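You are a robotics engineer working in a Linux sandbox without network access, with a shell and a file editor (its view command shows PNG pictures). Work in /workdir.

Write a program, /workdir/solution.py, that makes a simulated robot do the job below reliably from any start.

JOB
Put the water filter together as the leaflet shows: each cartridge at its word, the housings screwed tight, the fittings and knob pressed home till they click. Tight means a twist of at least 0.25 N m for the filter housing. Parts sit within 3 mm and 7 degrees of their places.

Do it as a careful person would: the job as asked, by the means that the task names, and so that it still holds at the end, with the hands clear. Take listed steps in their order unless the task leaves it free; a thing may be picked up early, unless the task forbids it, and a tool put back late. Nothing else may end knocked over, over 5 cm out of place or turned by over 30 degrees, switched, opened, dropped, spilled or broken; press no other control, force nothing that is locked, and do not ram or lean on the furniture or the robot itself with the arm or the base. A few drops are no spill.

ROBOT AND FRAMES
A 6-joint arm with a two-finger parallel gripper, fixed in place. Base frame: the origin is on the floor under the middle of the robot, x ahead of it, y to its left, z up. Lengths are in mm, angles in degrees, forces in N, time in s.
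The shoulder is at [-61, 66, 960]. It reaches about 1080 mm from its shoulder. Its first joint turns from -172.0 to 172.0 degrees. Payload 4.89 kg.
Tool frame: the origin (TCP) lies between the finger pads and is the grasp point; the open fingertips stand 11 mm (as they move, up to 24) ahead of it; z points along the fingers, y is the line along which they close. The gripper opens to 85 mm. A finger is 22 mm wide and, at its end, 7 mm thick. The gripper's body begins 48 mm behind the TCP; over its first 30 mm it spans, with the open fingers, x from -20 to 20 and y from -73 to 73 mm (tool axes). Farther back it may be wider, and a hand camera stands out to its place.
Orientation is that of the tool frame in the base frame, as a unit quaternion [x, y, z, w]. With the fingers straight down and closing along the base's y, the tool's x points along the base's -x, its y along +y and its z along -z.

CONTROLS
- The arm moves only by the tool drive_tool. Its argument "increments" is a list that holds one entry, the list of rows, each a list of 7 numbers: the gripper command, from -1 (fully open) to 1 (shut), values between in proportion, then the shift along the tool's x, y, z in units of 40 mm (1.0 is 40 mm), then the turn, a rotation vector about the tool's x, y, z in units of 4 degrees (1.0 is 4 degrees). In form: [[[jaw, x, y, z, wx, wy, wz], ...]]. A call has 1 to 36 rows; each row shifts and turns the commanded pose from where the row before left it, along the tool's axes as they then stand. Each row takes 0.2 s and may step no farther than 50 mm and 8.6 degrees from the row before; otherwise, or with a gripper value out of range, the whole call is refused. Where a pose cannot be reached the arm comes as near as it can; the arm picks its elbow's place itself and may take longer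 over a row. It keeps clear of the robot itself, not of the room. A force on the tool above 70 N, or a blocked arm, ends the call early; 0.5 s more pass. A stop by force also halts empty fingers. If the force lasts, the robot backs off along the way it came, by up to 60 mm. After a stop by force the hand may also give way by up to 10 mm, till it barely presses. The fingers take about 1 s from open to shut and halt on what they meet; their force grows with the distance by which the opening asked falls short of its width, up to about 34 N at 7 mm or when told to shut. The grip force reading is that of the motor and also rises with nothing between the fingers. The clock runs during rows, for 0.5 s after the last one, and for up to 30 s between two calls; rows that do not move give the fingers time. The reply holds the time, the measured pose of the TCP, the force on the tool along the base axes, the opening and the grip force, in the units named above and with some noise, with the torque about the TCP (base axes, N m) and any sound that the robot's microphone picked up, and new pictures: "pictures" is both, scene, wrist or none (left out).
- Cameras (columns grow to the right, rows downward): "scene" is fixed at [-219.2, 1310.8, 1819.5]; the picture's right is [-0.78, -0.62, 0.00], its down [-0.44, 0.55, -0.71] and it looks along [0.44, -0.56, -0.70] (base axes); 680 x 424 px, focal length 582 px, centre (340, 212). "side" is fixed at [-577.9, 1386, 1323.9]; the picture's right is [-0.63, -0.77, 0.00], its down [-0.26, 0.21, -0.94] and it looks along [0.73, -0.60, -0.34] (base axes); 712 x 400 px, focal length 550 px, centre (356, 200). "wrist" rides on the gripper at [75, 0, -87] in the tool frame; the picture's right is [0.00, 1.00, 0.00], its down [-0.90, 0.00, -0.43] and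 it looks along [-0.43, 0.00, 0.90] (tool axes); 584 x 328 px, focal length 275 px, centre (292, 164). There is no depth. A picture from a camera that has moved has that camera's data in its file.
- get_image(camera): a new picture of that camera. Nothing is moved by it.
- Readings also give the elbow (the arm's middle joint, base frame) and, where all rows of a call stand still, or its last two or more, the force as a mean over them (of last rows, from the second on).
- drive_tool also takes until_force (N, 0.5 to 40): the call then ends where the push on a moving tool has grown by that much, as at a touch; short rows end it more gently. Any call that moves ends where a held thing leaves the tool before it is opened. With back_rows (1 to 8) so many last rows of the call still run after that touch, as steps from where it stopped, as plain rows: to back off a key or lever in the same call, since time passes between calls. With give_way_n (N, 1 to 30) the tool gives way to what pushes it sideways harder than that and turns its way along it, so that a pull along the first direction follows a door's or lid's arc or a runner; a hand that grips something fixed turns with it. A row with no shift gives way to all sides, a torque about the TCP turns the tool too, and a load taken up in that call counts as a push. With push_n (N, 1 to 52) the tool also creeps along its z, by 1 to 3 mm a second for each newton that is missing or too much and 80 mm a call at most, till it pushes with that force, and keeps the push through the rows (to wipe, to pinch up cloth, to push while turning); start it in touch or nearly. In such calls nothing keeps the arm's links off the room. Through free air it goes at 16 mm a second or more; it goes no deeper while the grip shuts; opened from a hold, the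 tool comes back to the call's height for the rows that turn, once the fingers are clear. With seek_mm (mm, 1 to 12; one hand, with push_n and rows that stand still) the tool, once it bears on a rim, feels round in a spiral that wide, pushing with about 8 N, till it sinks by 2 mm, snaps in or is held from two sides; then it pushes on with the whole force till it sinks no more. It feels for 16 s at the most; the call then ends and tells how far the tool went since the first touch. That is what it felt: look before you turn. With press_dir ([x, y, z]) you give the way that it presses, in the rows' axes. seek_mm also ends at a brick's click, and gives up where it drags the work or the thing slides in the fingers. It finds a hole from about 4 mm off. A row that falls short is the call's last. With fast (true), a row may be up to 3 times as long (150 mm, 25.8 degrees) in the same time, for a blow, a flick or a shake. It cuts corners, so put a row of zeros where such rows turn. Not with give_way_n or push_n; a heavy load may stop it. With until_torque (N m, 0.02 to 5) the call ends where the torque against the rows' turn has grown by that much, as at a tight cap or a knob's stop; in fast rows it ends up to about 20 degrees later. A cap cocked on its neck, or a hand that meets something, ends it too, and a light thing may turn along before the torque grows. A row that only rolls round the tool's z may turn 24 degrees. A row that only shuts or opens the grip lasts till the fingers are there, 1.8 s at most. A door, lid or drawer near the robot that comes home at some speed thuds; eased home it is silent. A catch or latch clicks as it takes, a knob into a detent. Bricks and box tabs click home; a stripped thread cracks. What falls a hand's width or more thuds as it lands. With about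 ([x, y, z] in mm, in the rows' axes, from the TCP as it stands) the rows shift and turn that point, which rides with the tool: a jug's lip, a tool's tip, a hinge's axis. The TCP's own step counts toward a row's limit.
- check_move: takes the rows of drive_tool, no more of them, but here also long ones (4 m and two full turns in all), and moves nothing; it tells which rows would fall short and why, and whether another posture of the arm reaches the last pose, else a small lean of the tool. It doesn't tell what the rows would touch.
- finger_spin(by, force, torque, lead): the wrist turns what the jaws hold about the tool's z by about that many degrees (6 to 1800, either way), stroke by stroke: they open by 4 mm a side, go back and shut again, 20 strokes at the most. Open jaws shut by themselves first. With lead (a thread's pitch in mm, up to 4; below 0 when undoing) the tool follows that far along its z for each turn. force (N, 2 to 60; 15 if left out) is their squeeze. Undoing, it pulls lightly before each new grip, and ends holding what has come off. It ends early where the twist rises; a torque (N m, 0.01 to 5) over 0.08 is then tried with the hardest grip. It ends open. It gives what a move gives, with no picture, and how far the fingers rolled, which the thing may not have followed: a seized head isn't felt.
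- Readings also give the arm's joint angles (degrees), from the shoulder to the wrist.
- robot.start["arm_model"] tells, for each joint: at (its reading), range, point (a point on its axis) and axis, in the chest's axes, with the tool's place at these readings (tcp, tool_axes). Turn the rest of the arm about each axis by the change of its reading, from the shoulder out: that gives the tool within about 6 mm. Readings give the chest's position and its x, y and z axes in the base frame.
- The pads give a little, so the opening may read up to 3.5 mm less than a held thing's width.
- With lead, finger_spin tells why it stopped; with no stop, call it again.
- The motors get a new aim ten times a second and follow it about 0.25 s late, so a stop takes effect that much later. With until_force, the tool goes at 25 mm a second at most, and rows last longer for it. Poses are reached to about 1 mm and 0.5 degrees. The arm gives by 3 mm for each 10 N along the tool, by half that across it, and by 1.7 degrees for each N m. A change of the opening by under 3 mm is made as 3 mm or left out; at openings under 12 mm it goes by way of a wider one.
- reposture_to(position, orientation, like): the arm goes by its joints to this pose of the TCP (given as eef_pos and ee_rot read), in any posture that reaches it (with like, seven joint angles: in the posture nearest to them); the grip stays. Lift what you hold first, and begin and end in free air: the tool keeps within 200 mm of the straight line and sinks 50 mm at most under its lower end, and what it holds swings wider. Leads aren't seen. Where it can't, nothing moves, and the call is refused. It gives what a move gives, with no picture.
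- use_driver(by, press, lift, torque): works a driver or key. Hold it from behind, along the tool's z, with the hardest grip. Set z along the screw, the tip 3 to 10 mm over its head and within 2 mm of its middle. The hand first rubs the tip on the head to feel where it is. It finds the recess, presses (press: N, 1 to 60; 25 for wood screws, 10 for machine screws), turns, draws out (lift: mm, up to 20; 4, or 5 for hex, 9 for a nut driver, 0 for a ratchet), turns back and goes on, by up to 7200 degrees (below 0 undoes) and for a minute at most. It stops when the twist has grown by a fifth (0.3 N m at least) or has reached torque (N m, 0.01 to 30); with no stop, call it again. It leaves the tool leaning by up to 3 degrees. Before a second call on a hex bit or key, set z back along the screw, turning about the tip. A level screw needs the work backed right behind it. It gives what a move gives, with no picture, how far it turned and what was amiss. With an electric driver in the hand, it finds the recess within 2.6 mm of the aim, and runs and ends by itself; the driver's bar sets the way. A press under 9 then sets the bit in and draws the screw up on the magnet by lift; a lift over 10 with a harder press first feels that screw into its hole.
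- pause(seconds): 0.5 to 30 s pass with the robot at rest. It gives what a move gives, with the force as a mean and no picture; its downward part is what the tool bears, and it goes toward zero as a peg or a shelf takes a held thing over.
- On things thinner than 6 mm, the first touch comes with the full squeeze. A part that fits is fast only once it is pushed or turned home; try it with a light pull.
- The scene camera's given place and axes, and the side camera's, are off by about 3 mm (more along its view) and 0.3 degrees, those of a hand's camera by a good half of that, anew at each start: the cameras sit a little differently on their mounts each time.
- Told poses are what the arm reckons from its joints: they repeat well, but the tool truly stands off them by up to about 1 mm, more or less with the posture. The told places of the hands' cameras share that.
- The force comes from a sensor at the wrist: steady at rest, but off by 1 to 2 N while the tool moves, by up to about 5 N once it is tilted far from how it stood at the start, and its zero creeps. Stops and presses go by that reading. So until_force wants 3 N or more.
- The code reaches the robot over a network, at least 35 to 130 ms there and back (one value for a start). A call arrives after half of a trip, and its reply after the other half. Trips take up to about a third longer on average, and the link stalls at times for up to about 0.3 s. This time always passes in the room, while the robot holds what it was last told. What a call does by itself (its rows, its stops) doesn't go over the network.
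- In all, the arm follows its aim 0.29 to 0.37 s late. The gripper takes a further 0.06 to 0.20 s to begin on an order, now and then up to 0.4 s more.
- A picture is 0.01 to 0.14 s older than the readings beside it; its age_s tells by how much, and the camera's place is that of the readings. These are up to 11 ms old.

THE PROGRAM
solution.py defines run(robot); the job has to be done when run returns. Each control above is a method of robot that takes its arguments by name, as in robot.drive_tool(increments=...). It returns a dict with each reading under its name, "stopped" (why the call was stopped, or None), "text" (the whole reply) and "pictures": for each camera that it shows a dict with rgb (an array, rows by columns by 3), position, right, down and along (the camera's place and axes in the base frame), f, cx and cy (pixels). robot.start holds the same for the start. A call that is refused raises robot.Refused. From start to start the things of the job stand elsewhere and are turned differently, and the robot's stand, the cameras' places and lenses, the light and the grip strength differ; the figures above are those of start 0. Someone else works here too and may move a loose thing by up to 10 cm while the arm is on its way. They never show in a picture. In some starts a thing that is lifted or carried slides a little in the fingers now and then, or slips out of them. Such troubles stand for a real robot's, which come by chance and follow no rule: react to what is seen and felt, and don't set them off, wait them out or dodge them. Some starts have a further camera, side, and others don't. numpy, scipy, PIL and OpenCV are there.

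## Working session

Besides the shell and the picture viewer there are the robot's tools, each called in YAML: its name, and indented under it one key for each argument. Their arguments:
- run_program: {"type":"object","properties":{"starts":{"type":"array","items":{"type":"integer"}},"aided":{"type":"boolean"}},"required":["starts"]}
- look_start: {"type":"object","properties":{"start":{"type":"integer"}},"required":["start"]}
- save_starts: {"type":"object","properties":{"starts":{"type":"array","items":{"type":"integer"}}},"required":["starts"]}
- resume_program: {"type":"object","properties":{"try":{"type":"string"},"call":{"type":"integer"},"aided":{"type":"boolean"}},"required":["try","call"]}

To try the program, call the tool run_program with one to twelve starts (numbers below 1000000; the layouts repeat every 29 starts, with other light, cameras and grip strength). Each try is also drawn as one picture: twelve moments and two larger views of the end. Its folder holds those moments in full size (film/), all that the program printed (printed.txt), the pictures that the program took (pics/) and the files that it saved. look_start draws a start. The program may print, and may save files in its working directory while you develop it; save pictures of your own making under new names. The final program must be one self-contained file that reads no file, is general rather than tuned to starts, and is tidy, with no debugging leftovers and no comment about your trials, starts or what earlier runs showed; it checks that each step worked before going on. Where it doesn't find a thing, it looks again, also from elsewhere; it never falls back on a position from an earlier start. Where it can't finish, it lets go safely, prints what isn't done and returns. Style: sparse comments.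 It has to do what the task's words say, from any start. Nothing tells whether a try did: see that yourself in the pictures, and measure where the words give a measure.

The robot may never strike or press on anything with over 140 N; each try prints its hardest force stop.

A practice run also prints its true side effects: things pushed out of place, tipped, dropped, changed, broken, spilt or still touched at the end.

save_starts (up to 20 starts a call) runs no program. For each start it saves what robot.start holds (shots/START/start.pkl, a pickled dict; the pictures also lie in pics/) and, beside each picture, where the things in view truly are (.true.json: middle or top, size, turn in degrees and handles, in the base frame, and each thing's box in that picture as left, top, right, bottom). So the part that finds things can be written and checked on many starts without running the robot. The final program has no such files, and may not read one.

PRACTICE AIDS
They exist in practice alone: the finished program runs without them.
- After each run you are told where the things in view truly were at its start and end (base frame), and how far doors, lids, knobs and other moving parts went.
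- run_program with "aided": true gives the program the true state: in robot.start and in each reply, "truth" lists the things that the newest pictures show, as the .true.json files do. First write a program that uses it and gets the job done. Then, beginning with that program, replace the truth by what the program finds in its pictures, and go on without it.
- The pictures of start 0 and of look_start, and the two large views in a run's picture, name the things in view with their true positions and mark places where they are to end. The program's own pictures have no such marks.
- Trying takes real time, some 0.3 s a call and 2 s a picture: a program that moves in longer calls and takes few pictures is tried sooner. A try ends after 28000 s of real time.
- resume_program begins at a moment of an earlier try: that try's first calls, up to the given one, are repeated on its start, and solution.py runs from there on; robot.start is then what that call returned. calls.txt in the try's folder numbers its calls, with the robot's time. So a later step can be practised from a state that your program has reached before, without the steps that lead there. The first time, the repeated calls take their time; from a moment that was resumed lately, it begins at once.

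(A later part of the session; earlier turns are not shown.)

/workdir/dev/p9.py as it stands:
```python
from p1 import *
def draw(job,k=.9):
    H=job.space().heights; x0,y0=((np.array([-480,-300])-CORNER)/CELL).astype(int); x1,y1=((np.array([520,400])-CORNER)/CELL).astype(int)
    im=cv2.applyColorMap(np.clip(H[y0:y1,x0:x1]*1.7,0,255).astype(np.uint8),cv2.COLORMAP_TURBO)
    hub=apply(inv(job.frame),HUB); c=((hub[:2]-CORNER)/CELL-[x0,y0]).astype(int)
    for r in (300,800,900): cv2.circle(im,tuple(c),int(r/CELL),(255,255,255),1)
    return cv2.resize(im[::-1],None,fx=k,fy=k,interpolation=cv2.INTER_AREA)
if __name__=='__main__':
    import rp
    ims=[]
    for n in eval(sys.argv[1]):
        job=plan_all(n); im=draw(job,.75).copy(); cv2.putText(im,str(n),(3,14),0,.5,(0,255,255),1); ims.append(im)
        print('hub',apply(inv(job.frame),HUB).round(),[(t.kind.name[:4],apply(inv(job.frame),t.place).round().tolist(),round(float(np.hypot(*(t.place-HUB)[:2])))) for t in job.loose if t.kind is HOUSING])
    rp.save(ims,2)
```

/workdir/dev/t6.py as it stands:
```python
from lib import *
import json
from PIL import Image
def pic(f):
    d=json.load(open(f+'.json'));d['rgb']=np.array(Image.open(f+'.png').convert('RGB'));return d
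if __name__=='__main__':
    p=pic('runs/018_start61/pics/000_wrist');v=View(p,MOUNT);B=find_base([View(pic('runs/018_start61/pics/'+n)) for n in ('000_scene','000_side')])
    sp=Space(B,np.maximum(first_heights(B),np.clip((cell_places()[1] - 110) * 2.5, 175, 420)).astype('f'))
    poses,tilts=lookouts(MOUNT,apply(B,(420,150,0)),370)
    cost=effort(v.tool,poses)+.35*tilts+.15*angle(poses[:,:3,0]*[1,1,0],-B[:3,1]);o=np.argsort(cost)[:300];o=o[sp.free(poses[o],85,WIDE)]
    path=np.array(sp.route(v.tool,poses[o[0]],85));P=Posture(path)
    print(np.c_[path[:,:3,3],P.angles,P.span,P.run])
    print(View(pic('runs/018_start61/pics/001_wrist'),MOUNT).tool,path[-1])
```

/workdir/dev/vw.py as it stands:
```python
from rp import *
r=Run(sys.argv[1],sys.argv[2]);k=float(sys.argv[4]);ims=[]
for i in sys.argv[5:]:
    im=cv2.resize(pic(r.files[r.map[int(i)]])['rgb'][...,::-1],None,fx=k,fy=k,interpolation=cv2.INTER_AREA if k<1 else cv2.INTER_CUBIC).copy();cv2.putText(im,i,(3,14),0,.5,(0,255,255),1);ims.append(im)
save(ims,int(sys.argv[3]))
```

View /tmp/v.png

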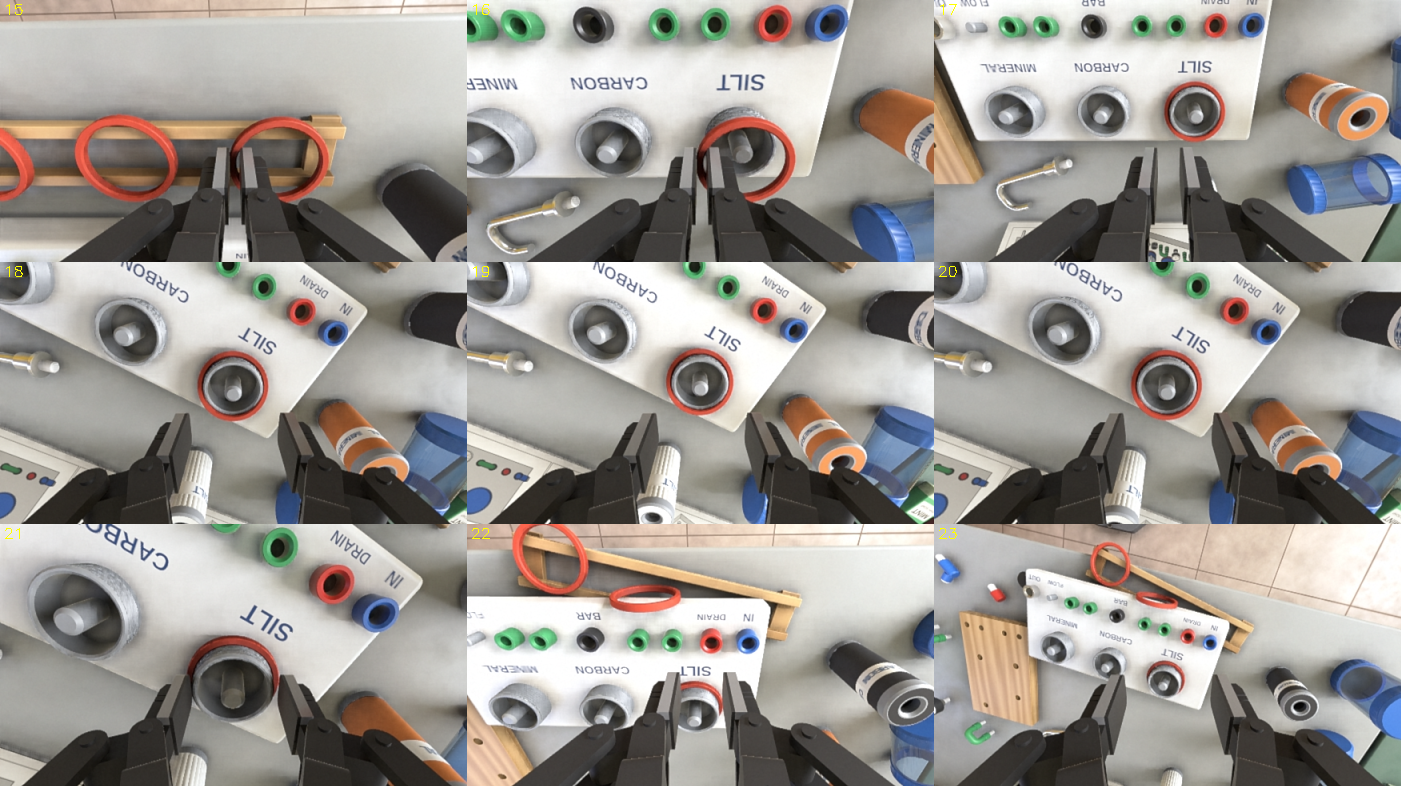

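```bash
cd /workdir; sed -n 50,68p runs/038_start1005/log.txt | cut -c1-260; grep -c "travel cut" runs/03[0-8]*/log.txt | grep -v ":0"; grep -h -A14 "travel cut" runs/03[0-8]*/log.txt | grep "^stopped\|^out of" | cut -c1-120
```

```text
view 17 [ 467. -586.  890.] 84.6
base 0.76 961 [-0.1 -0.3 -0. ] 0.02
seated seal 0.72 1 [0.2 9.3 0.3 0. ]
view 18 [ 492. -587.  858.] 88.2
base 0.73 615 [0.1 0.  0.2] -0.04
seated seal 0.65 1 [0.2 9.2 0.3 0. ]
press 7 [-0.1 -0.1 12.2] stopped in row 6: the force on the tool changed by as much as was asked; the commanded pose now lies on the row's line, as far along as the tool got [ 0.2 -0.7  0.7] []
view 19 [ 492. -587.  868.] 94.0
base 0.73 631 [-0.5  0.   0.3] 0.02
seated seal 0.66 1 [0.2 9.3 0.3 0. ]
view 20 [ 492. -588.  858.] 95.8
base 0.73 610 [0.1 0.1 0.1] -0.01
seated seal 0.65 1 [0.2 9.3 0.4 0. ]
press 7 [-0.5 -0.9  2.5] stopped in row 14: the force on the tool changed by as much as was asked; the commanded pose now lies on the row's line, as far along as the tool got [-2.   0.1  4. ] []
view 21 [ 492. -587.  803.] 102.1
base 0.73 534 [ 0.2 -0.3  0.4] 0.0
seated seal 0.75 1 [0.1 2.5 0.1 0. ]
DONE seal 102.1
checkpoint 1 102.1
runs/030_start308/log.txt:1
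runs/031_start311/log.txt:1
runs/032_start295/log.txt:1
runs/034_start309/log.txt:1
runs/035_start307/log.txt:1
runs/038_start1000/log.txt:2
runs/038_start1001/log.txt:19
runs/038_start1002/log.txt:1
runs/038_start1003/log.txt:1
runs/038_start1005/log.txt:3
out of reach, approached as far as the arm can: row 1 (row 1: the arm would meet the robot's body; short by 25.0 mm and 
out of reach, approached as far as the arm can: row 8 (row 8: the arm would meet the robot's body; short by 9.0 mm and 0
out of reach, approached as far as the arm can: row 5 (row 5: the arm would meet the robot's body; short by 17.0 mm and 
out of reach, approached as far as the arm can: row 1 (row 1: the arm would meet the robot's body; short by 44.0 mm and 
out of reach, approached as far as the arm can: row 1 (row 1: the arm would meet the robot's body; short by 33.0 mm and 
out of reach, approached as far as the arm can: row 1 (row 1: the arm would meet the robot's body; short by 46.0 mm and 
out of reach, approached as far as the arm can: row 1 (row 1: the arm would meet the robot's body; short by 45.0 mm and 
out of reach, approached as far as the arm can: row 1 (row 1: the arm would meet the robot's body; short by 43.0 mm and 
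out of reach, approached as far as the arm can: row 1 (row 1: the arm would meet the robot's body; short by 45.0 mm and 
out of reach, approached as far as the arm can: row 1 (row 1: the arm would meet the robot's body; short by 46.0 mm and 
out of reach, approached as far as the arm can: row 1 (row 1: the arm would meet the robot's body; short by 45.0 mm and 
out of reach, approached as far as the arm can: row 1 (row 1: the arm would meet the robot's body; short by 46.0 mm and 
out of reach, approached as far as the arm can: row 1 (row 1: the arm would meet the robot's body; short by 33.0 mm and 
out of reach, approached as far as the arm can: row 1 (row 1: the arm would meet the robot's body; short by 45.0 mm and 
out of reach, approached as far as the arm can: row 1 (row 1: the arm would meet the robot's body; short by 30.0 mm and 
out of reach, approached as far as the arm can: row 1 (row 1: the arm would meet the robot's body; short by 30.0 mm and 
out of reach, approached as far as the arm can: row 1 (row 1: the arm would meet the robot's body; short by 30.0 mm and 
out of reach, approached as far as the arm can: row 1 (row 1: the arm would meet the robot's body; short by 30.0 mm and 
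out of reach, approached as far as the arm can: row 1 (row 1: the arm would meet the robot's body; short by 30.0 mm and 
out of reach, approached as far as the arm can: row 1 (row 1: the arm would meet the robot's body; short by 30.0 mm and 
out of reach, approached as far as the arm can: row 10 (row 10: the arm would meet the robot's body; short by 18.0 mm an
stopped in row 8: the held thing left the tool; the commanded pose is now the measured one [[   0.01    1.     -0.    40
```

```bash
cd /workdir/dev; python3 vw.py 038 1006 3 .8 91 92 93 94 95 96 97 108 109; grep -n -A12 "CARRY elbow" ../runs/038_start1006/log.txt | cut -c1-200
```

```text
319:CARRY elbow (array([342.6,  43.7,   8.3]), 'tilt', 90.1, 'yaw', -76.0) to (array([-130.,  -42.,   28.]), 'tilt', 0.0, 'yaw', 135.0) seated cost 19.8 gape 45.0 tilts [30. 60.]
320-view 92 [  94. -559.  793.] 634.5
321-confirm elbow 0.86 [ 0.3 -0.6  0. ] 0.2
322-pick elbow short 2.4 None opening 33.1 33 F [1.24 0.22 0.76]
323-view 93 [  97. -574.  766.] 638.0
324-held 0.78 [0.9 0.  0.5][ 0.1  0.1 -0.2]
325-dropped stopped in row 7: the held thing left the tool; the commanded pose is now the measured one 0.0 ['heard: snap']
326-seek elbow [ 122.3 -559.7  872.2]
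327-view 94 [ 152. -491.  966.] 644.2
328-view 95 [  26. -570.  973.] 646.3
329-view 96 [ 112. -488.  863.] 651.1
330-view 97 [  79. -489.  858.] 652.7
331-admit elbow 0.46 False (array([318.1, -70.5,  -4.1]), 'tilt', 34.2, 'yaw', -137.6)
```

View /tmp/v.png

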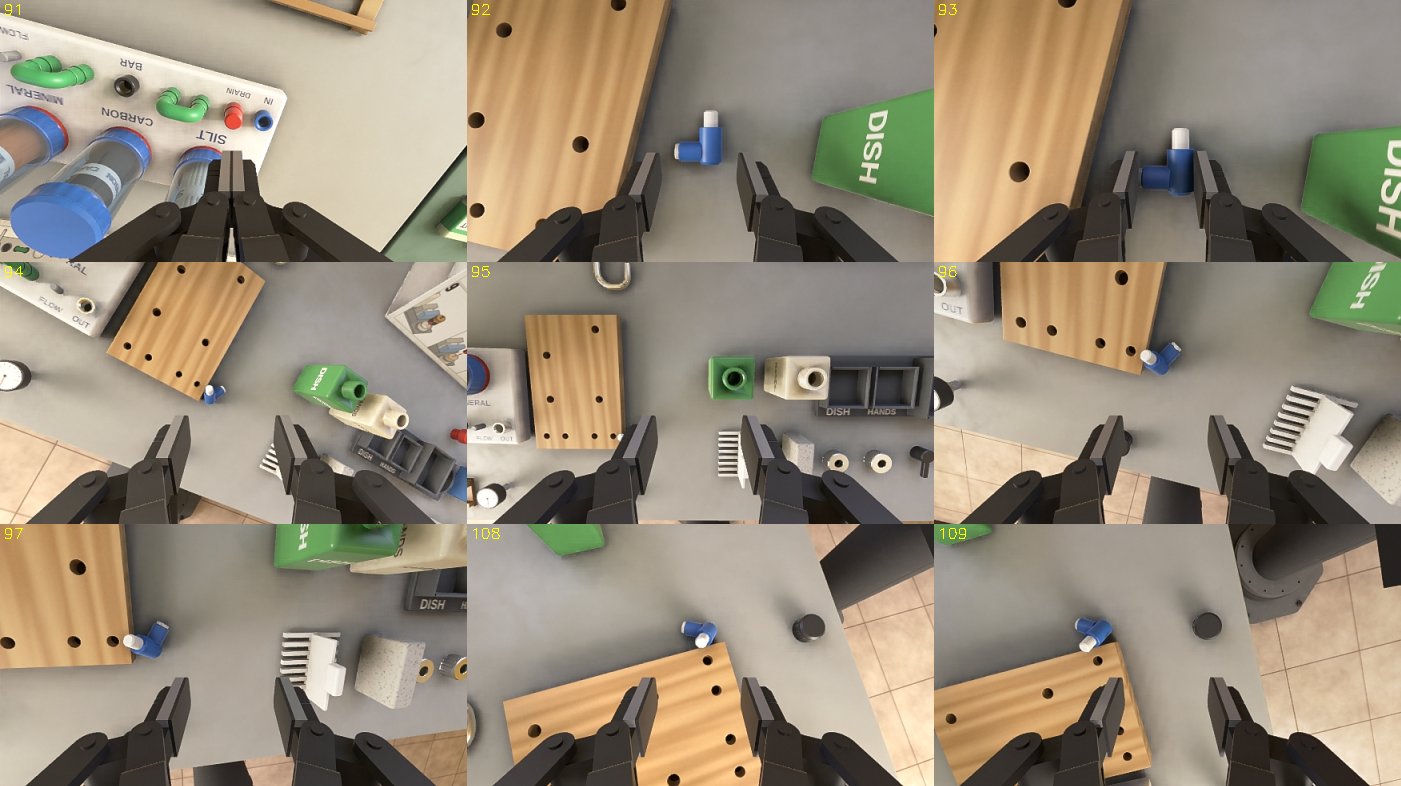

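```bash
cd /workdir/dev; python3 vw.py 038 1003 3 .8 142 146 147 148 149 152 153 164 165; grep -n "knob" ../runs/038_start1003/log.txt | cut -c1-200
```

```text
14:survey [('leaf', 1.0), ('bloc', 0.66), ('rack', 0.46), ('hous', 0.78), ('hous', 0.72), ('hous', 0.58), ('mine', 0.56), ('carb', 0.84), ('silt', 0.78), ('seal', 0.74), ('seal', 0.72), ('seal', 0.7),
17:admit knob 0.32 True (array([-112.8, -141. ,   13. ]), 'tilt', 90.0, 'yaw', 167.7)
23:admit knob 0.45 True (array([-115.8, -141.7,   13. ]), 'tilt', 90.0, 'yaw', 165.2)
472:CARRY knob (array([-115. , -143.5,   13. ]), 'tilt', 90.0, 'yaw', 165.7) to (array([321.4, 156. ,  13.1]), 'tilt', 90.0, 'yaw', -179.6) aside cost 11.5 gape 29.0 tilts [30.  0.]
474:confirm knob 0.27 [ 1.5  4.3 -0. ] 1.1
475:seek knob [297.71 623.04 752.99]
480:admit knob 0.49 True (array([  33.4, -173.8,   13.1]), 'tilt', 90.0, 'yaw', -11.8)
481:CARRY knob (array([  33.4, -173.8,   13.1]), 'tilt', 90.0, 'yaw', -11.8) to (array([304.4, 155.8,  13.1]), 'tilt', 90.0, 'yaw', 0.4) aside cost 8.5 gape 35.0 tilts [30.  0.]
483:confirm knob 0.51 [-0.6 -5.8 -0. ] 1.0
484:CARRY knob (array([  39.1, -174.7,   13.1]), 'tilt', 90.0, 'yaw', -10.7) to (array([304.4, 155.8,  13.1]), 'tilt', 90.0, 'yaw', 0.4) aside cost 8.5 gape 35.0 tilts [30.  0.]
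486:confirm knob 0.46 [-0.1 -0.4 -0. ] 0.1
488:confirm knob 0.49 [-0.9  0.3 -0. ] 0.2
489:pick knob short 0.9 None opening 0.0 17 F [-0.93 -0.89  0.55]
490:seek knob [266.14 451.42 753.08]
495:admit knob 0.51 False (array([ 134.6, -178. ,   10.4]), 'tilt', 155.2, 'yaw', 96.8)
507:shares [('rack', 0.46), ('knob', 0.26)]
510:admit knob 0.57 False (array([ 132.6, -180.7,   14.9]), 'tilt', 179.3, 'yaw', 95.5)
```

View /tmp/v.png

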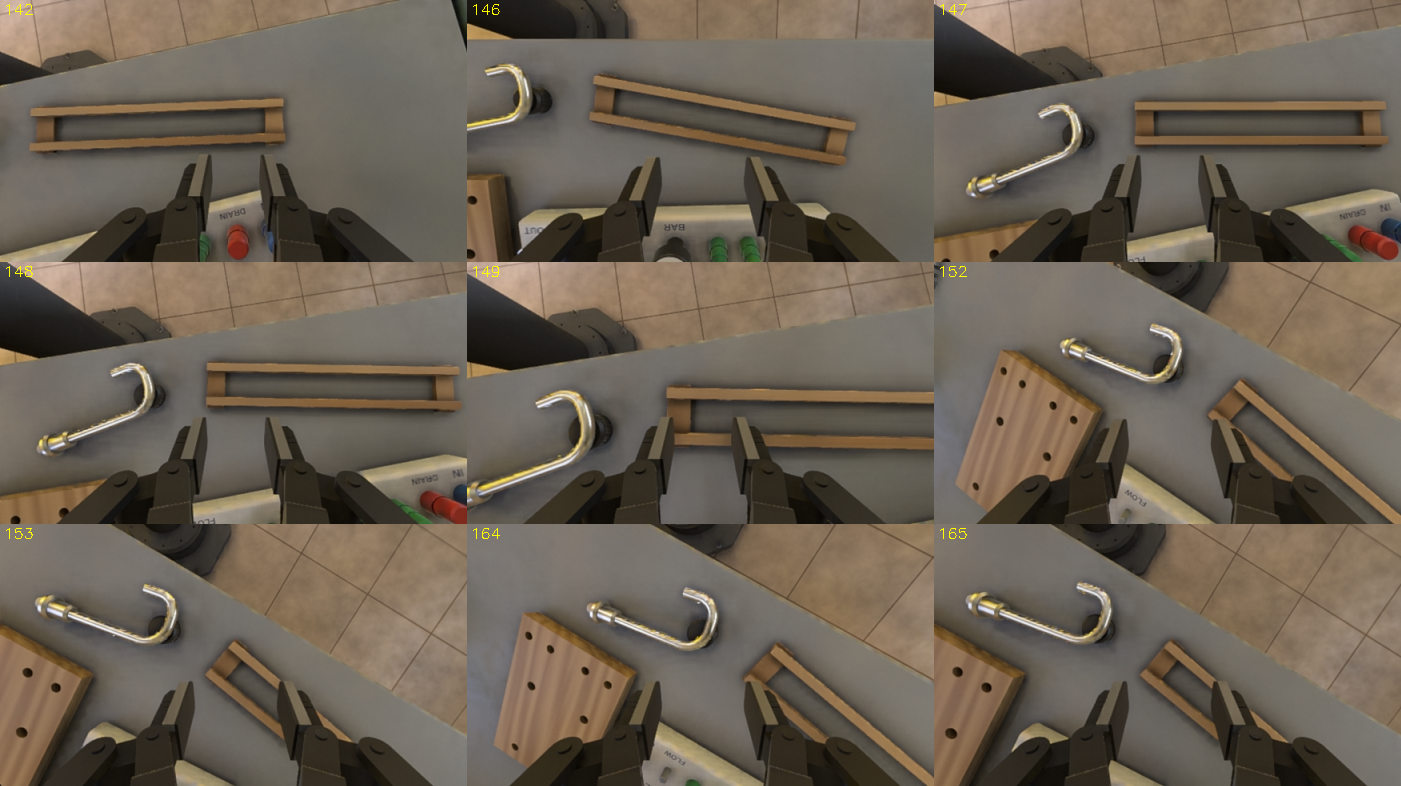

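```bash
cd /workdir; cat src/f_find.py
```

```text
def fit(solid, T, views, spans, others=(), prior=None, camera=False):
    """Draw the outline onto the pictures' edges. spans: how far to search (px) in each round.

    prior: a pose, a pivot and a 6 x 6 weight that hold the fit to it. With camera, the hand
    camera's mounting error is fitted too and the views are corrected for it.
    """
    for span in spans:
        pivot = T[:3, 3] if prior is None else apply(T @ inv(prior[0]), prior[1])
        A, b = np.diag([1e-2] * 3 + [3.] * 3 + [.05] * 3 + [1e4] * 3), np.zeros(12)
        A[3:6, 3:6] += 1e7 * solid.round * np.outer(T[:3, 2], T[:3, 2])
        for view in views:
            edges = Outline(view, solid, T, others)
            if len(edges) < 3:
                continue
            miss, weight = edges.search(span)
            rate = edges.rates()
            J = np.hstack([rate, np.cross(edges.points - pivot, rate),
                           -rate @ view.R, -np.cross(edges.points - view.eye, rate) @ view.R])
            weight = weight / (1 + (3 * miss / span / edges.zoom) ** 2)
            A += J.T @ (J * weight[:, None])
            b += J.T @ (weight * miss)
        if prior is not None:
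            A[:6, :6] += prior[2]
            back = Rotation.from_matrix(prior[0][:3, :3] @ T[:3, :3].T).as_rotvec()
            b[:6] += prior[2] @ np.r_[prior[1] - pivot, back]
        n = 12 if camera else 6
        step = np.linalg.solve(A[:n, :n], b[:n])
        T = nudge(T, step[:6], pivot)
        for view in views if camera else ():
            view.correct(view.error @ nudge(np.eye(4), step[6:], np.zeros(3)))
    return T


def scan(solid, T, views, moves, others=()):
    """The pose, of T after each of some small moves, whose outline the views show best."""
    score = np.zeros(len(moves))
    for view in views:
        edges = Outline(view, solid, T, others)
        if len(edges):
            score += edges.evidence(view.project(apply(moves, edges.points)).swapaxes(0, 1))[0].sum(0)
    return moves[score.argmax()] @ T


def slides(T, xs, ys=(0,), turns=(0,)):
    """Moves along the x and y axes of T, with turns about its z axis."""
    x, y, degrees = (a.ravel() for a in np.meshgrid(xs, ys, turns))
    return T @ frame(turn(Z, degrees), np.column_stack([x, y, 0 * x])) @ inv(T)


def level(T, pivot=None, slack=0.01):
    """A prior that lets a pose slide and turn on its support, and leave it by about slack (mm)."""
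    firm = 1 / slack ** 2
    return T, T[:3, 3] if pivot is None else pivot, np.diag([0, 0, firm, 400 * firm, 400 * firm, 0])


def match(solid, T, view, others=(), span=1.2):
    """The share of the expected outline that the view shows, and how long that outline is."""
    edges = Outline(view, solid, T, others)
    if len(edges) < 3:
        return 0, 0
    miss, weight = edges.search(span)
    return float(np.mean(weight * (np.abs(miss) < span * edges.zoom))), len(edges)


def base_guesses(view):
    """Poses of the base at which the row of coloured ports fits a view, the best first."""
    _, _, stats, middles = cv2.connectedComponentsWithStats((view.tones['green'] > 100).astype(np.uint8))
    spots = view.ground(middles[1:][stats[1:, cv2.CC_STAT_AREA] < 900], TABLE + 35)
    spots = spots[np.linalg.norm(spots - HUB, axis=1) < 1100]
    if not len(spots):
        return []
    R = turn(Z, np.arange(0, 360, 1.5))
    T = np.concatenate([frame(R, spots[:, None] - R @ (x, PORT_Y, 35)).reshape(-1, 4, 4) for x in (-40, 40)])
    score = 0
    for x, tone in PORTS.items():
        if tone != 'metal':
            blurred = cv2.dilate(view.tones[tone], np.ones((3, 3)))
            score = score + sample(blurred, view.project(apply(T, (x, PORT_Y, 35)))) / 7
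    slab = [(x, y, DECK) for x in (-135, -43, 43, 135) for y in (-15, 20, 55)]
    score = score * sample(view.tones['white'], view.project(apply(T, slab))).mean(1)
    return [T[i] for i in np.argsort(-score)[:2] if score[i] > .35]


def find_base(views):
    best, found = .6, None
    for view in views:
        for T in base_guesses(view):
            T = fit(BASE.solid, T, [view], (5, 4, 3, 2), prior=level(T))
            share, length = match(BASE.solid, T, view, span=2)
            if share > best and length > 150:
                best, found = share, T
    return found


# ---------------------------------------------------------------- finding things

class Thing:
    """slack: how far (mm) its height may be off; small where it rests on a known level."""

    def __init__(self, kind, T, slack=.01):
        self.kind, self.T, self.slack = kind, T, slack
        self.share, self.site = 1, None
        self.doubts = self.surprises = self.rolls = 0
        self.laid = self.strayed = False

    @property
    def place(self):
        return apply(self.T, self.kind.middle)

    @property
    def rests(self):
        return self.slack < .1

    def meets(self, other, depth=3):
        gap = np.linalg.norm(self.place - other.place)
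        if gap > self.kind.radius + other.kind.radius:
            return False
        if self.kind is other.kind and gap < 8:
            return True
        small, large = sorted((self, other), key=lambda thing: thing.kind.radius)
        if large.kind is LEAFLET:
            x, y, _ = apply(inv(large.T) @ small.T, small.kind.points).T
            return np.mean((np.abs(x) < 215) & (y > -3) & (y < 170)) > .3
        points = small.kind.points
        if small.T[2, 2] > .99:
            points = points[points[:, 2] > min(13, points[:, 2].max() - 1)]
        inside = large.kind.solid.distance(apply(inv(large.T) @ small.T, points))
        return np.mean(inside < -depth) > .04 or self.kind is other.kind and np.mean(inside < 1) > .4


def screens(things, near, reach=70):
    """Those of the things that may hide a part of near."""
    def close(thing):
        gap = thing.place - near.place
        return thing is not near and np.linalg.norm(gap[:2]) < thing.kind.radius + near.kind.radius + reach
    return [(thing.kind.solid, thing.T) for thing in things if close(thing)]


def support(thing, views, others=(), span=1.3):
    """The share of a thing's outline that the views show."""
    share, length = np.array([match(thing.kind.solid, thing.T, view, others, span) for view in views]).reshape(-1, 2).T
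    return share @ length / (length.sum() + 8)


def best_views(views, thing, count):
    seen = [view for view in views if view.shows(thing.place, margin=12)[0]]
    return sorted(seen, key=lambda view: np.linalg.norm((view.eye - thing.place) * [1.3, 1.3, 1]))[:count]


def settle(thing, views, others=(), reach=4):
    """The thing with its pose fitted to views in which it may be off by about reach (mm)."""
    solid = thing.kind.solid
    zoom = max(view.zoom(np.linalg.norm(view.eye - thing.place)) for view in views)
    steps = np.linspace(-reach, reach, 2 * int(reach * zoom / 1.3) + 1)
    T = scan(solid, thing.T, views, slides(np.eye(4), steps, steps), others)
    T = fit(solid, T, views, (3.5, 3, 2.5, 2, 1.5, 1.5), others, level(T, apply(T, thing.kind.middle), thing.slack))
    return Thing(thing.kind, T, thing.slack)


def read_dial(T, view):
    """The gauge's pose T, turned so that the needle points as in the view; None if that doesn't show it."""
    degrees, offsets, radii = np.arange(360.), np.arange(-1.4, 1.5, .14), np.arange(1.5, 11, .75)
    strips = [(r, offset + side, 34.6) for offset in offsets for side in (0, -1.8, 1.8) for r in radii]
    points = apply(T @ spin(degrees), strips)
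    if T[2, 2] < .9 or not view.shows(points[::20, ::50].reshape(-1, 3)).all():
        return None
    pale = sample(view.colour, view.project(points))[..., 1:].sum(-1).reshape(len(degrees), len(offsets), 3, -1)
    streak = np.sort(pale[:, :, 1:].min(2) - pale[:, :, 0])[..., :-2].mean(-1).max(1)
    if streak.max() < 25:
        return None
    off = wrap(degrees - streak.argmax())
    weight = np.maximum(streak - .9 * streak.max(), 0) * (np.abs(off) < 10)
    return T @ spin(streak.argmax() + weight @ off / weight.sum() - NEEDLE)


def label_is_low(T, view, others):
    """Whether a cartridge at T shows its label at the wrong end. The label breaks the run of its pleats."""
    around = T @ spin(heading(apply(inv(T), view.eye)) + np.arange(-50, 51, 2))
    points = apply(around, [(18.4, 0, z + step) for z in (28, 43, 57.5) for step in (-3.5, 0, 3.5)])
    colours = sample(view.colour, view.project(points)).reshape(-1, 3, 9) / view.level
    low, middle, high = colours[view.shows(points, others).reshape(-1, 9).all(1)].swapaxes(0, 1)
    return np.abs(low - middle).sum() > 1.7 * np.abs(high - middle).sum() + 5


def find_leaflet(views, bench):
    T = bench @ shift(0, 220, 0)
    for moves in ((0,), np.arange(-75, 110, 1.5), np.arange(-7, 7, .5)), (np.arange(-150, 150, 1.5),):
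        T = scan(LEAFLET.solid, T, views, slides(T, *moves))
    leaflet = settle(Thing(LEAFLET, T), views)
    return [leaflet] if support(leaflet, views) > .15 else []


def sunk(kind, T):
    """Whether a pose in the bench's frame reaches below its top, other than where its front edge may be."""
    _, y, z = apply(T, kind.points).T
    return np.any((z < -3) & (y > -170))


def at_rest(thing, bench):
    """The thing put exactly into the one of its rests that it is near, or None."""
    T, near = inv(bench) @ thing.T, []
    for rest in thing.kind.rests:
        if thing.kind.repeat == 0 and abs(rest[2, 2]) < .9:
            rest = rest @ spin(heading(rest[2, :3]) - heading(T[2, :3]))
        R = T[:3, :3] @ rest[:3, :3].T
        S = spin(np.degrees(np.arctan2(R[1, 0] - R[0, 1], R[0, 0] + R[1, 1]))) @ rest
        gap = apply(T, thing.kind.middle) - apply(S, thing.kind.middle)
        S = moved(S, gap * [1, 1, 0])
        if abs(gap[2]) < 3.5 and apart(S, T) < np.clip(300 / thing.kind.radius, 5, 14) and not sunk(thing.kind, S):
            near.append((abs(gap[2]), Thing(thing.kind, bench @ S)))
    return min(near, key=lambda option: option[0])[1] if near else None


def tipped(thing):
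    """The thing tipped to each side in turn, or rolled, with its lowest point as high as it was."""
    low = apply(thing.T, thing.kind.points)[:, 2].min()
    for way, degrees in itertools.product(range(0, 360, 60), (10, 20)):
        T = nudge(thing.T, np.r_[0, 0, 0, np.radians(degrees) * turn(Z, way) @ X], thing.place)
        yield Thing(thing.kind, moved(T, (low - apply(T, thing.kind.points)[:, 2].min()) * Z), thing.slack)
    for degrees in (-80, -60, -45, -30, 30, 45, 60, 80) if thing.kind is SPOUT else ():
        if apply(thing.T @ spin(degrees), thing.kind.points)[:, 2].min() > low - 3:
            yield Thing(thing.kind, thing.T @ spin(degrees), thing.slack)


def odd_rests(kind):
    """Poses in which a thing may lie on or lean against others."""
    if kind is SEAL:
        options = [(UPRIGHT, lean) for lean in ((0, 21), (0, 42), (18, 0), (40, 0), (24, 12), (14, DECK), (27, DECK))]
    else:
        options = itertools.product(kind.rests[:4], ((-22, 0), (22, 0), (0, BLOCK_TOP + 4), (0, 42)))
    rests = [shift(0, 0, DECK + 1)]
    for rest, (pitch, height) in options:
        T = frame(turn(Y, pitch)) @ rest
        if rest[2, 2] < .9 or not pitch or kind is SEAL:
            rests.append(moved(T, (height - apply(T, kind.points)[:, 2].min()) * Z))
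    return rests


def pattern(kind, rest):
    """How a thing at rest looks from above: points, their tones, and weights for and against."""
    points = apply(rest, kind.points)
    cell = np.clip(kind.radius / 30, 1.2, 4)
    low, high = points.min(0) - 12, points.max(0) + 12
    x, y = np.meshgrid(np.arange(low[0], high[0], cell), np.arange(low[1], high[1], cell))
    eye = 1e5 * Z
    rays = unit(np.column_stack([x.ravel(), y.ravel(), 0 * x.ravel()]) - eye)
    depth, piece = (a.reshape(x.shape) for a in kind.solid.cast(apply(inv(rest), eye), rays @ rest[:3, :3]))
    tone, z = kind.solid.tone[piece], eye[2] + depth * rays[:, 2].reshape(x.shape)
    telling = (piece >= 0) & (tone != TONE['grey'])
    nearest = tuple(ndimage.distance_transform_edt(~telling, return_distances=False, return_indices=True))
    tone = np.where(telling, tone, np.bincount(tone[telling]).argmax())
    z, gap = z[nearest], cell * ndimage.distance_transform_edt(piece < 0)
    picks = [np.flatnonzero(mask) for mask in (telling, (gap > 3.5) & (gap < 8.5) | (piece >= 0) & ~telling)]
    picks = [np.random.default_rng(0).permutation(pick)[:int(40 + kind.radius * 1.2)] for pick in picks]
    weight = np.r_[np.full(len(picks[0]), 1 / len(picks[0])), np.full(len(picks[1]), -.8 / len(picks[1]))]
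    pick = np.concatenate(picks)
    return np.column_stack([x.flat[pick], y.flat[pick], z.flat[pick]]), tone.flat[pick], weight


class Chart:
    """Views laid over one another on level planes above a part of the bench."""

    def __init__(self, views, bench, low, high, cell=2.5):
        self.views, self.bench, self.low, self.cell = views, bench, np.array(low, float), cell
        self.size = tuple(((np.array(high) - self.low) / cell).astype(int))
        self.layers, self.weights = {}, {}

    def warp(self, view, image, z):
        origin = apply(self.bench, (*self.low, z)) - view.eye
        lens = np.array([[view.f, 0, view.middle[0]], [0, view.f, view.middle[1]], [0, 0, 1]])
        H = lens @ view.R.T @ np.column_stack([self.bench[:3, :2] * self.cell, origin])
        return shares(cv2.warpPerspective(image, H, self.size, flags=cv2.INTER_LINEAR | cv2.WARP_INVERSE_MAP))

    def layer(self, tone, z):
        if z not in self.weights:
            x, y = np.meshgrid(*(self.low[i] + self.cell * np.arange(self.size[i], dtype=np.float32) for i in (0, 1)))
            eyes = [apply(inv(self.bench), view.eye).tolist() for view in self.views]
            weights = [self.warp(view, view.clear, z) / (1 + ((x - e[0]) ** 2 + (y - e[1]) ** 2) / (e[2] - z) ** 2) ** 3
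                       * (e[2] > z + 40) for view, e in zip(self.views, eyes)]
            self.weights[z] = levels(np.array(weights) / (sum(weights) + .01))
        if (tone, z) not in self.layers:
            self.layers[tone, z] = sum(shares(weight) * self.warp(view, view.cues[TONES[tone]], z)
                                       for view, weight in zip(self.views, self.weights[z]))
        return self.layers[tone, z]

    def blank(self, things):
        """Take the colours of known things out of the views."""
        for view, thing in itertools.product(self.views, things):
            tones = np.unique(thing.kind.solid.tone)
            view.blank(apply(thing.T, thing.kind.points), tones[VIVID[tones]])
        self.layers.clear()

    def guesses(self, kind, rest, count):
        """The poses, all turns of rest, at which the chart looks most like the kind."""
        points, tones, weights = pattern(kind, rest)
        centre = apply(rest, kind.middle) * [1, 1, 0]
        repeat = kind.repeat if rest[2, 2] > .99 else 360
        turns = np.arange(0, repeat or 1, np.clip(330 / kind.radius, 3, 15))
        pad = int(np.linalg.norm((points - centre)[:, :2], axis=1).max() / self.cell) + 2
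        keys = [(tone, 4 * round(z / 4)) for tone, z in zip(tones, points[:, 2])]
        padded = {key: np.pad(self.layer(*key), pad, 'edge') for key in set(keys)}
        w, h = self.size
        best, best_turn = np.full((h, w), -1, np.float32), np.zeros((h, w))
        for degrees in turns:
            score = np.zeros((h, w), np.float32)
            cells = np.rint(apply(spin(degrees), points - centre)[:, :2] / self.cell).astype(int) + pad
            for key, (i, j), weight in zip(keys, cells, weights):
                score = cv2.scaleAdd(padded[key][j:j + h, i:i + w], weight, score)
            best_turn[score > best] = degrees
            best = np.maximum(best, score)
        peaks = np.argwhere((best == cv2.dilate(best, disc(7 / self.cell))) & (best > .08))
        peaks = peaks[np.argsort(-best[tuple(peaks.T)])[:count]]
        return [(best[j, i], self.bench @ shift(*(self.low + self.cell * np.array([i, j])), 0)
                 @ spin(best_turn[j, i]) @ shift(-centre) @ rest) for j, i in peaks]

    def find(self, kind, rests, known, count=1, tries=6, enough=.3, slack=.01):
        """Up to count things of a kind that lie clear of the known ones, the surest first."""
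        guesses = [guess for rest in rests for guess in self.guesses(kind, rest, 40)]
        tried = []
        for score, T in sorted(guesses, key=lambda guess: -guess[0]):
            sure = [guessed for share, guessed, _ in tried if share > .55]
            if len(sure) >= count and (score < .8 * min(sure) or len(tried) >= tries + 2 * count - 2):
                break
            thing = Thing(kind, T)
            views = best_views(self.views, thing, 4)
            if len(tried) >= tries + 2 * count + (12 if kind.radius < 35 else -2) or not views:
                continue
            if sunk(kind, inv(self.bench) @ T) or any(thing.meets(other, 6) for other in known):
                continue
            others = screens(known, thing)
            starts = [T]
            if T[2, 2] < .5 and kind.repeat == 0:
                starts.append(nudge(T, np.r_[0, 0, 0, np.pi * Z], thing.place))
            fits = [settle(Thing(kind, S, slack), views, others, max(4, kind.radius / 12)) for S in starts]
            tried.append(max(((support(thing, views, others), score, thing) for thing in fits), key=lambda t: t[0]))
        found = []
        Chart.log = [(round(a, 2), round(float(b), 2), apply(inv(self.bench), c.place).round()) for a, b, c in tried]  #dbg
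        for share, score, thing in sorted(tried, key=lambda t: -t[0] - .5 * t[1]):
            if share > enough and len(found) < count and not any(thing.meets(other) for other in known + found):
                found.append(thing)
                thing.share = share
        return found

    def filled(self, z):
        """Where no view looks through the level z onto the bare bench."""
        return np.max([self.warp(view, view.bare, z) for view in self.views], 0) < .7
```

```bash
cd /workdir/dev; sed -n 12,32p ../runs/038_start1003/log.txt | cut -c1-330; sed -n 505,540p ../runs/038_start1003/log.txt | grep -v ^view | cut -c1-200; cat p16.py rp.py; for r in ../runs/*_start17 ../runs/*_start75 ../runs/*_start133 ../runs/*_start307; do echo $r; grep "CARRY \(spout\|knob\)" $r/log.txt | head -3 | cut -c1-150; done 2>/dev/null
```

```text
view 11 [453. 511. 948.] 25.7
view 12 [444. 502. 949.] 30.9
survey [('leaf', 1.0), ('bloc', 0.66), ('rack', 0.46), ('hous', 0.78), ('hous', 0.72), ('hous', 0.58), ('mine', 0.56), ('carb', 0.84), ('silt', 0.78), ('seal', 0.74), ('seal', 0.72), ('seal', 0.7), ('link', 0.64), ('link', 0.59), ('elbo', 0.74), ('stop', 0.8), ('gaug', 0.66), ('knob', 0.34), ('spou', 0.37)]
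view 13 [334. 637. 855.] 63.5
view 14 [272. 684. 853.] 65.0
admit knob 0.32 True (array([-112.8, -141. ,   13. ]), 'tilt', 90.0, 'yaw', 167.7)
view 15 [279. 394. 884.] 70.9
view 16 [226. 346. 899.] 73.4
admit spout 0.41 False (array([ 242.7, -149.9,    8.8]), 'tilt', 83.9, 'yaw', -171.5)
view 17 [327. 589. 852.] 89.8
view 18 [336. 650. 853.] 91.9
admit knob 0.45 True (array([-115.8, -141.7,   13. ]), 'tilt', 90.0, 'yaw', 165.2)
view 19 [309. 342. 897.] 108.8
view 20 [332. 383. 899.] 110.2
admit spout 0.41 False (array([ 242.8, -149.8,    8.7]), 'tilt', 84.2, 'yaw', -171.4)
view 21 [313. 343. 916.] 141.4
view 22 [336. 383. 918.] 142.8
admit spout 0.39 False (array([ 240.5, -150.2,   13.8]), 'tilt', 83.3, 'yaw', -171.2)
view 23 [310. 354. 917.] 149.3
view 24 [333. 394. 919.] 150.6
admit spout 0.31 False (array([ 238.4, -149.6,    5.7]), 'tilt', 85.2, 'yaw', -170.0)
shares [('rack', 0.46), ('knob', 0.26)]
admit knob 0.57 False (array([ 132.6, -180.7,   14.9]), 'tilt', 179.3, 'yaw', 95.5)
admit spout 0.44 False (array([ 243.6, -148.6,    8.7]), 'tilt', 82.9, 'yaw', -171.1)
REVIEW
shares [('rack', 0.46)]
from p9 import *
import rp
def jobat(run,start,n):
    d=pickle.load(open(f'/workdir/runs/{run}_start{start}/state%02d.pkl'%n,'rb'));job=Job(Dummy);load(job,d);job.arm.aim=d['aim']
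    d0=pickle.load(open(f'/workdir/runs/{run}_start{start}/state00.pkl','rb'))
    job.extent=footing([Thing(BASE,d0['base'])]+[Thing(KINDS[n],T) for n,T,s in d0['loose']]);job.seek=lambda *a:None
    return job
def cases():
    a=jobat('027',141,10);b=jobat('027',134,5);c=jobat('027',137,6);d=jobat('027',119,0)
    p=[t for t in b.loose if t.kind is CARTRIDGES[2]][0];p.T=b.base.T@shift(-196.6,61.7,0)@spin(31.4)@lying(18.8)
    far=max((t for t in c.loose if t.kind is HOUSING),key=lambda t:np.linalg.norm(t.place-HUB))
    return [(a,[t for t in a.loose if t.kind is LINK][0]),(b,p),(c,far),(d,[t for t in d.loose if t.kind is ELBOW][0])]
if __name__=='__main__':
    ims=[]
    for job,part in cases():
        im=draw(job,.75).copy();ims.append(im)
        pl=job.planner(part);print(part.kind.name,job.local(part.T),pl.start.picks.costs.min(),np.isfinite(pl.start.picks.costs).sum(),np.hypot(*(part.place-HUB)[:2]))
    rp.save(ims,2)
from t6 import *
import re
class Run:
    def __init__(s,run,start,state=0):
        s.d=f'/workdir/runs/{run}_start{start}/'
        s.files=sorted((f[:-4] for f in glob.glob(s.d+'pics/*_wrist.png')),key=lambda f:int(f.split('/')[-1].split('_')[0]))
        s.st=pickle.load(open(s.d+'state%02d.pkl'%state,'rb')); s.base=s.st['base']
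        s.log=open(s.d+'log.txt').read().split('\n')
        s.map={};j=0
        for l in s.log:
            m=re.match(r'view (\d+) \[(.*)\]',l)
            if m:
                t=np.array(m[2].split(),float)
                while np.linalg.norm((camera_pose(json.load(open(s.files[j]+'.json')))@inv(MOUNT))[:3,3]-t)>6: j+=1
                s.map[int(m[1])]=j;j+=1
    def view(s,i,w=30):
        v=View(pic(s.files[s.map[i]]),MOUNT,w); v.correct(s.st['error']); return v
def overlay(v,items,k=3,crop=None):
    im=cv2.resize(v.rgb,None,fx=k,fy=k,interpolation=cv2.INTER_CUBIC)[...,::-1].copy(); pts=[]
    for solid,T,col in items:
        e=Outline(v,solid,T); pts.append(e.uv)
        for u in e.uv: cv2.circle(im,tuple(((u+.5)*k-.5).round().astype(int)),1,col,-1)
    if crop:
        c=((np.vstack(pts).min(0)+np.vstack(pts).max(0))/2*k).astype(int); w,h=crop
        x=int(np.clip(c[0]-w//2,0,im.shape[1]-w));y=int(np.clip(c[1]-h//2,0,im.shape[0]-h)); im=im[y:y+h,x:x+w]
    return im
def save(ims,cols,f='/tmp/v.png'):
    while len(ims)%cols: ims.append(ims[0]*0)
    if os.path.exists(f): os.remove(f)
    cv2.imwrite(f,np.vstack([np.hstack(ims[i:i+cols]) for i in range(0,len(ims),cols)]))
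../runs/*_start17
../runs/020_start75
../runs/027_start133
CARRY spout (array([ 243.5, -150.1,    9.7]), 'tilt', 82.7, 'yaw', -170.8) to (array([-227.4, -140.7,   12.1]), 'tilt', 94.2, 'yaw', 135.4) aside cost
CARRY knob (array([ 132. , -181.3,    0.4]), 'tilt', 0.1, 'yaw', 0.4) to (array([ 98., -42.,  30.]), 'tilt', 0.0, 'yaw', 15.0) seated cost 4.2 gape 43
CARRY spout (array([-227.8, -140. ,   12.1]), 'tilt', 94.2, 'yaw', 135.5) to (array([-305.6,  -47.1,   11.8]), 'tilt', 94.0, 'yaw', -89.5) aside cost 
../runs/030_start307
CARRY spout (array([ 245.2, -148.4,    9.2]), 'tilt', 83.5, 'yaw', -170.8) to (array([-212.2,   -9.8,   12.3]), 'tilt', 94.1, 'yaw', -179.4) aside cos
CARRY knob (array([ 133.6, -180.6,   -0.2]), 'tilt', 0.1, 'yaw', 0.6) to (array([ 98., -42.,  30.]), 'tilt', 0.0, 'yaw', 45.0) seated cost 4.2 gape 43
CARRY spout (array([-214.7,   -9.5,   12.3]), 'tilt', 94.1, 'yaw', -179.3) to (array([-285.4,   14.1,   12.3]), 'tilt', 94.2, 'yaw', -89.3) aside cost
../runs/031_start307
CARRY spout (array([ 242. , -150.6,    9.6]), 'tilt', 83.7, 'yaw', -171.3) to (array([-208.5,  -76.3,   12.1]), 'tilt', 94.1, 'yaw', 134.9) aside cost
../runs/035_start307
CARRY spout (array([ 243.4, -149.8,    8.8]), 'tilt', 82.7, 'yaw', -171.1) to (array([-212.2,  -17.3,   12.3]), 'tilt', 94.1, 'yaw', -179.9) aside cos
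CARRY knob (array([ 131.5, -180.8,   -0.2]), 'tilt', 0.1, 'yaw', 0.1) to (array([ 98., -42.,  30.]), 'tilt', 0.0, 'yaw', 45.0) seated cost 4.2 gape 43
CARRY spout (array([-215.5,  -18.1,   12.3]), 'tilt', 94.1, 'yaw', 179.8) to (array([-285.1,   16.4,   12.3]), 'tilt', 94.2, 'yaw', -89.7) aside cost 
```

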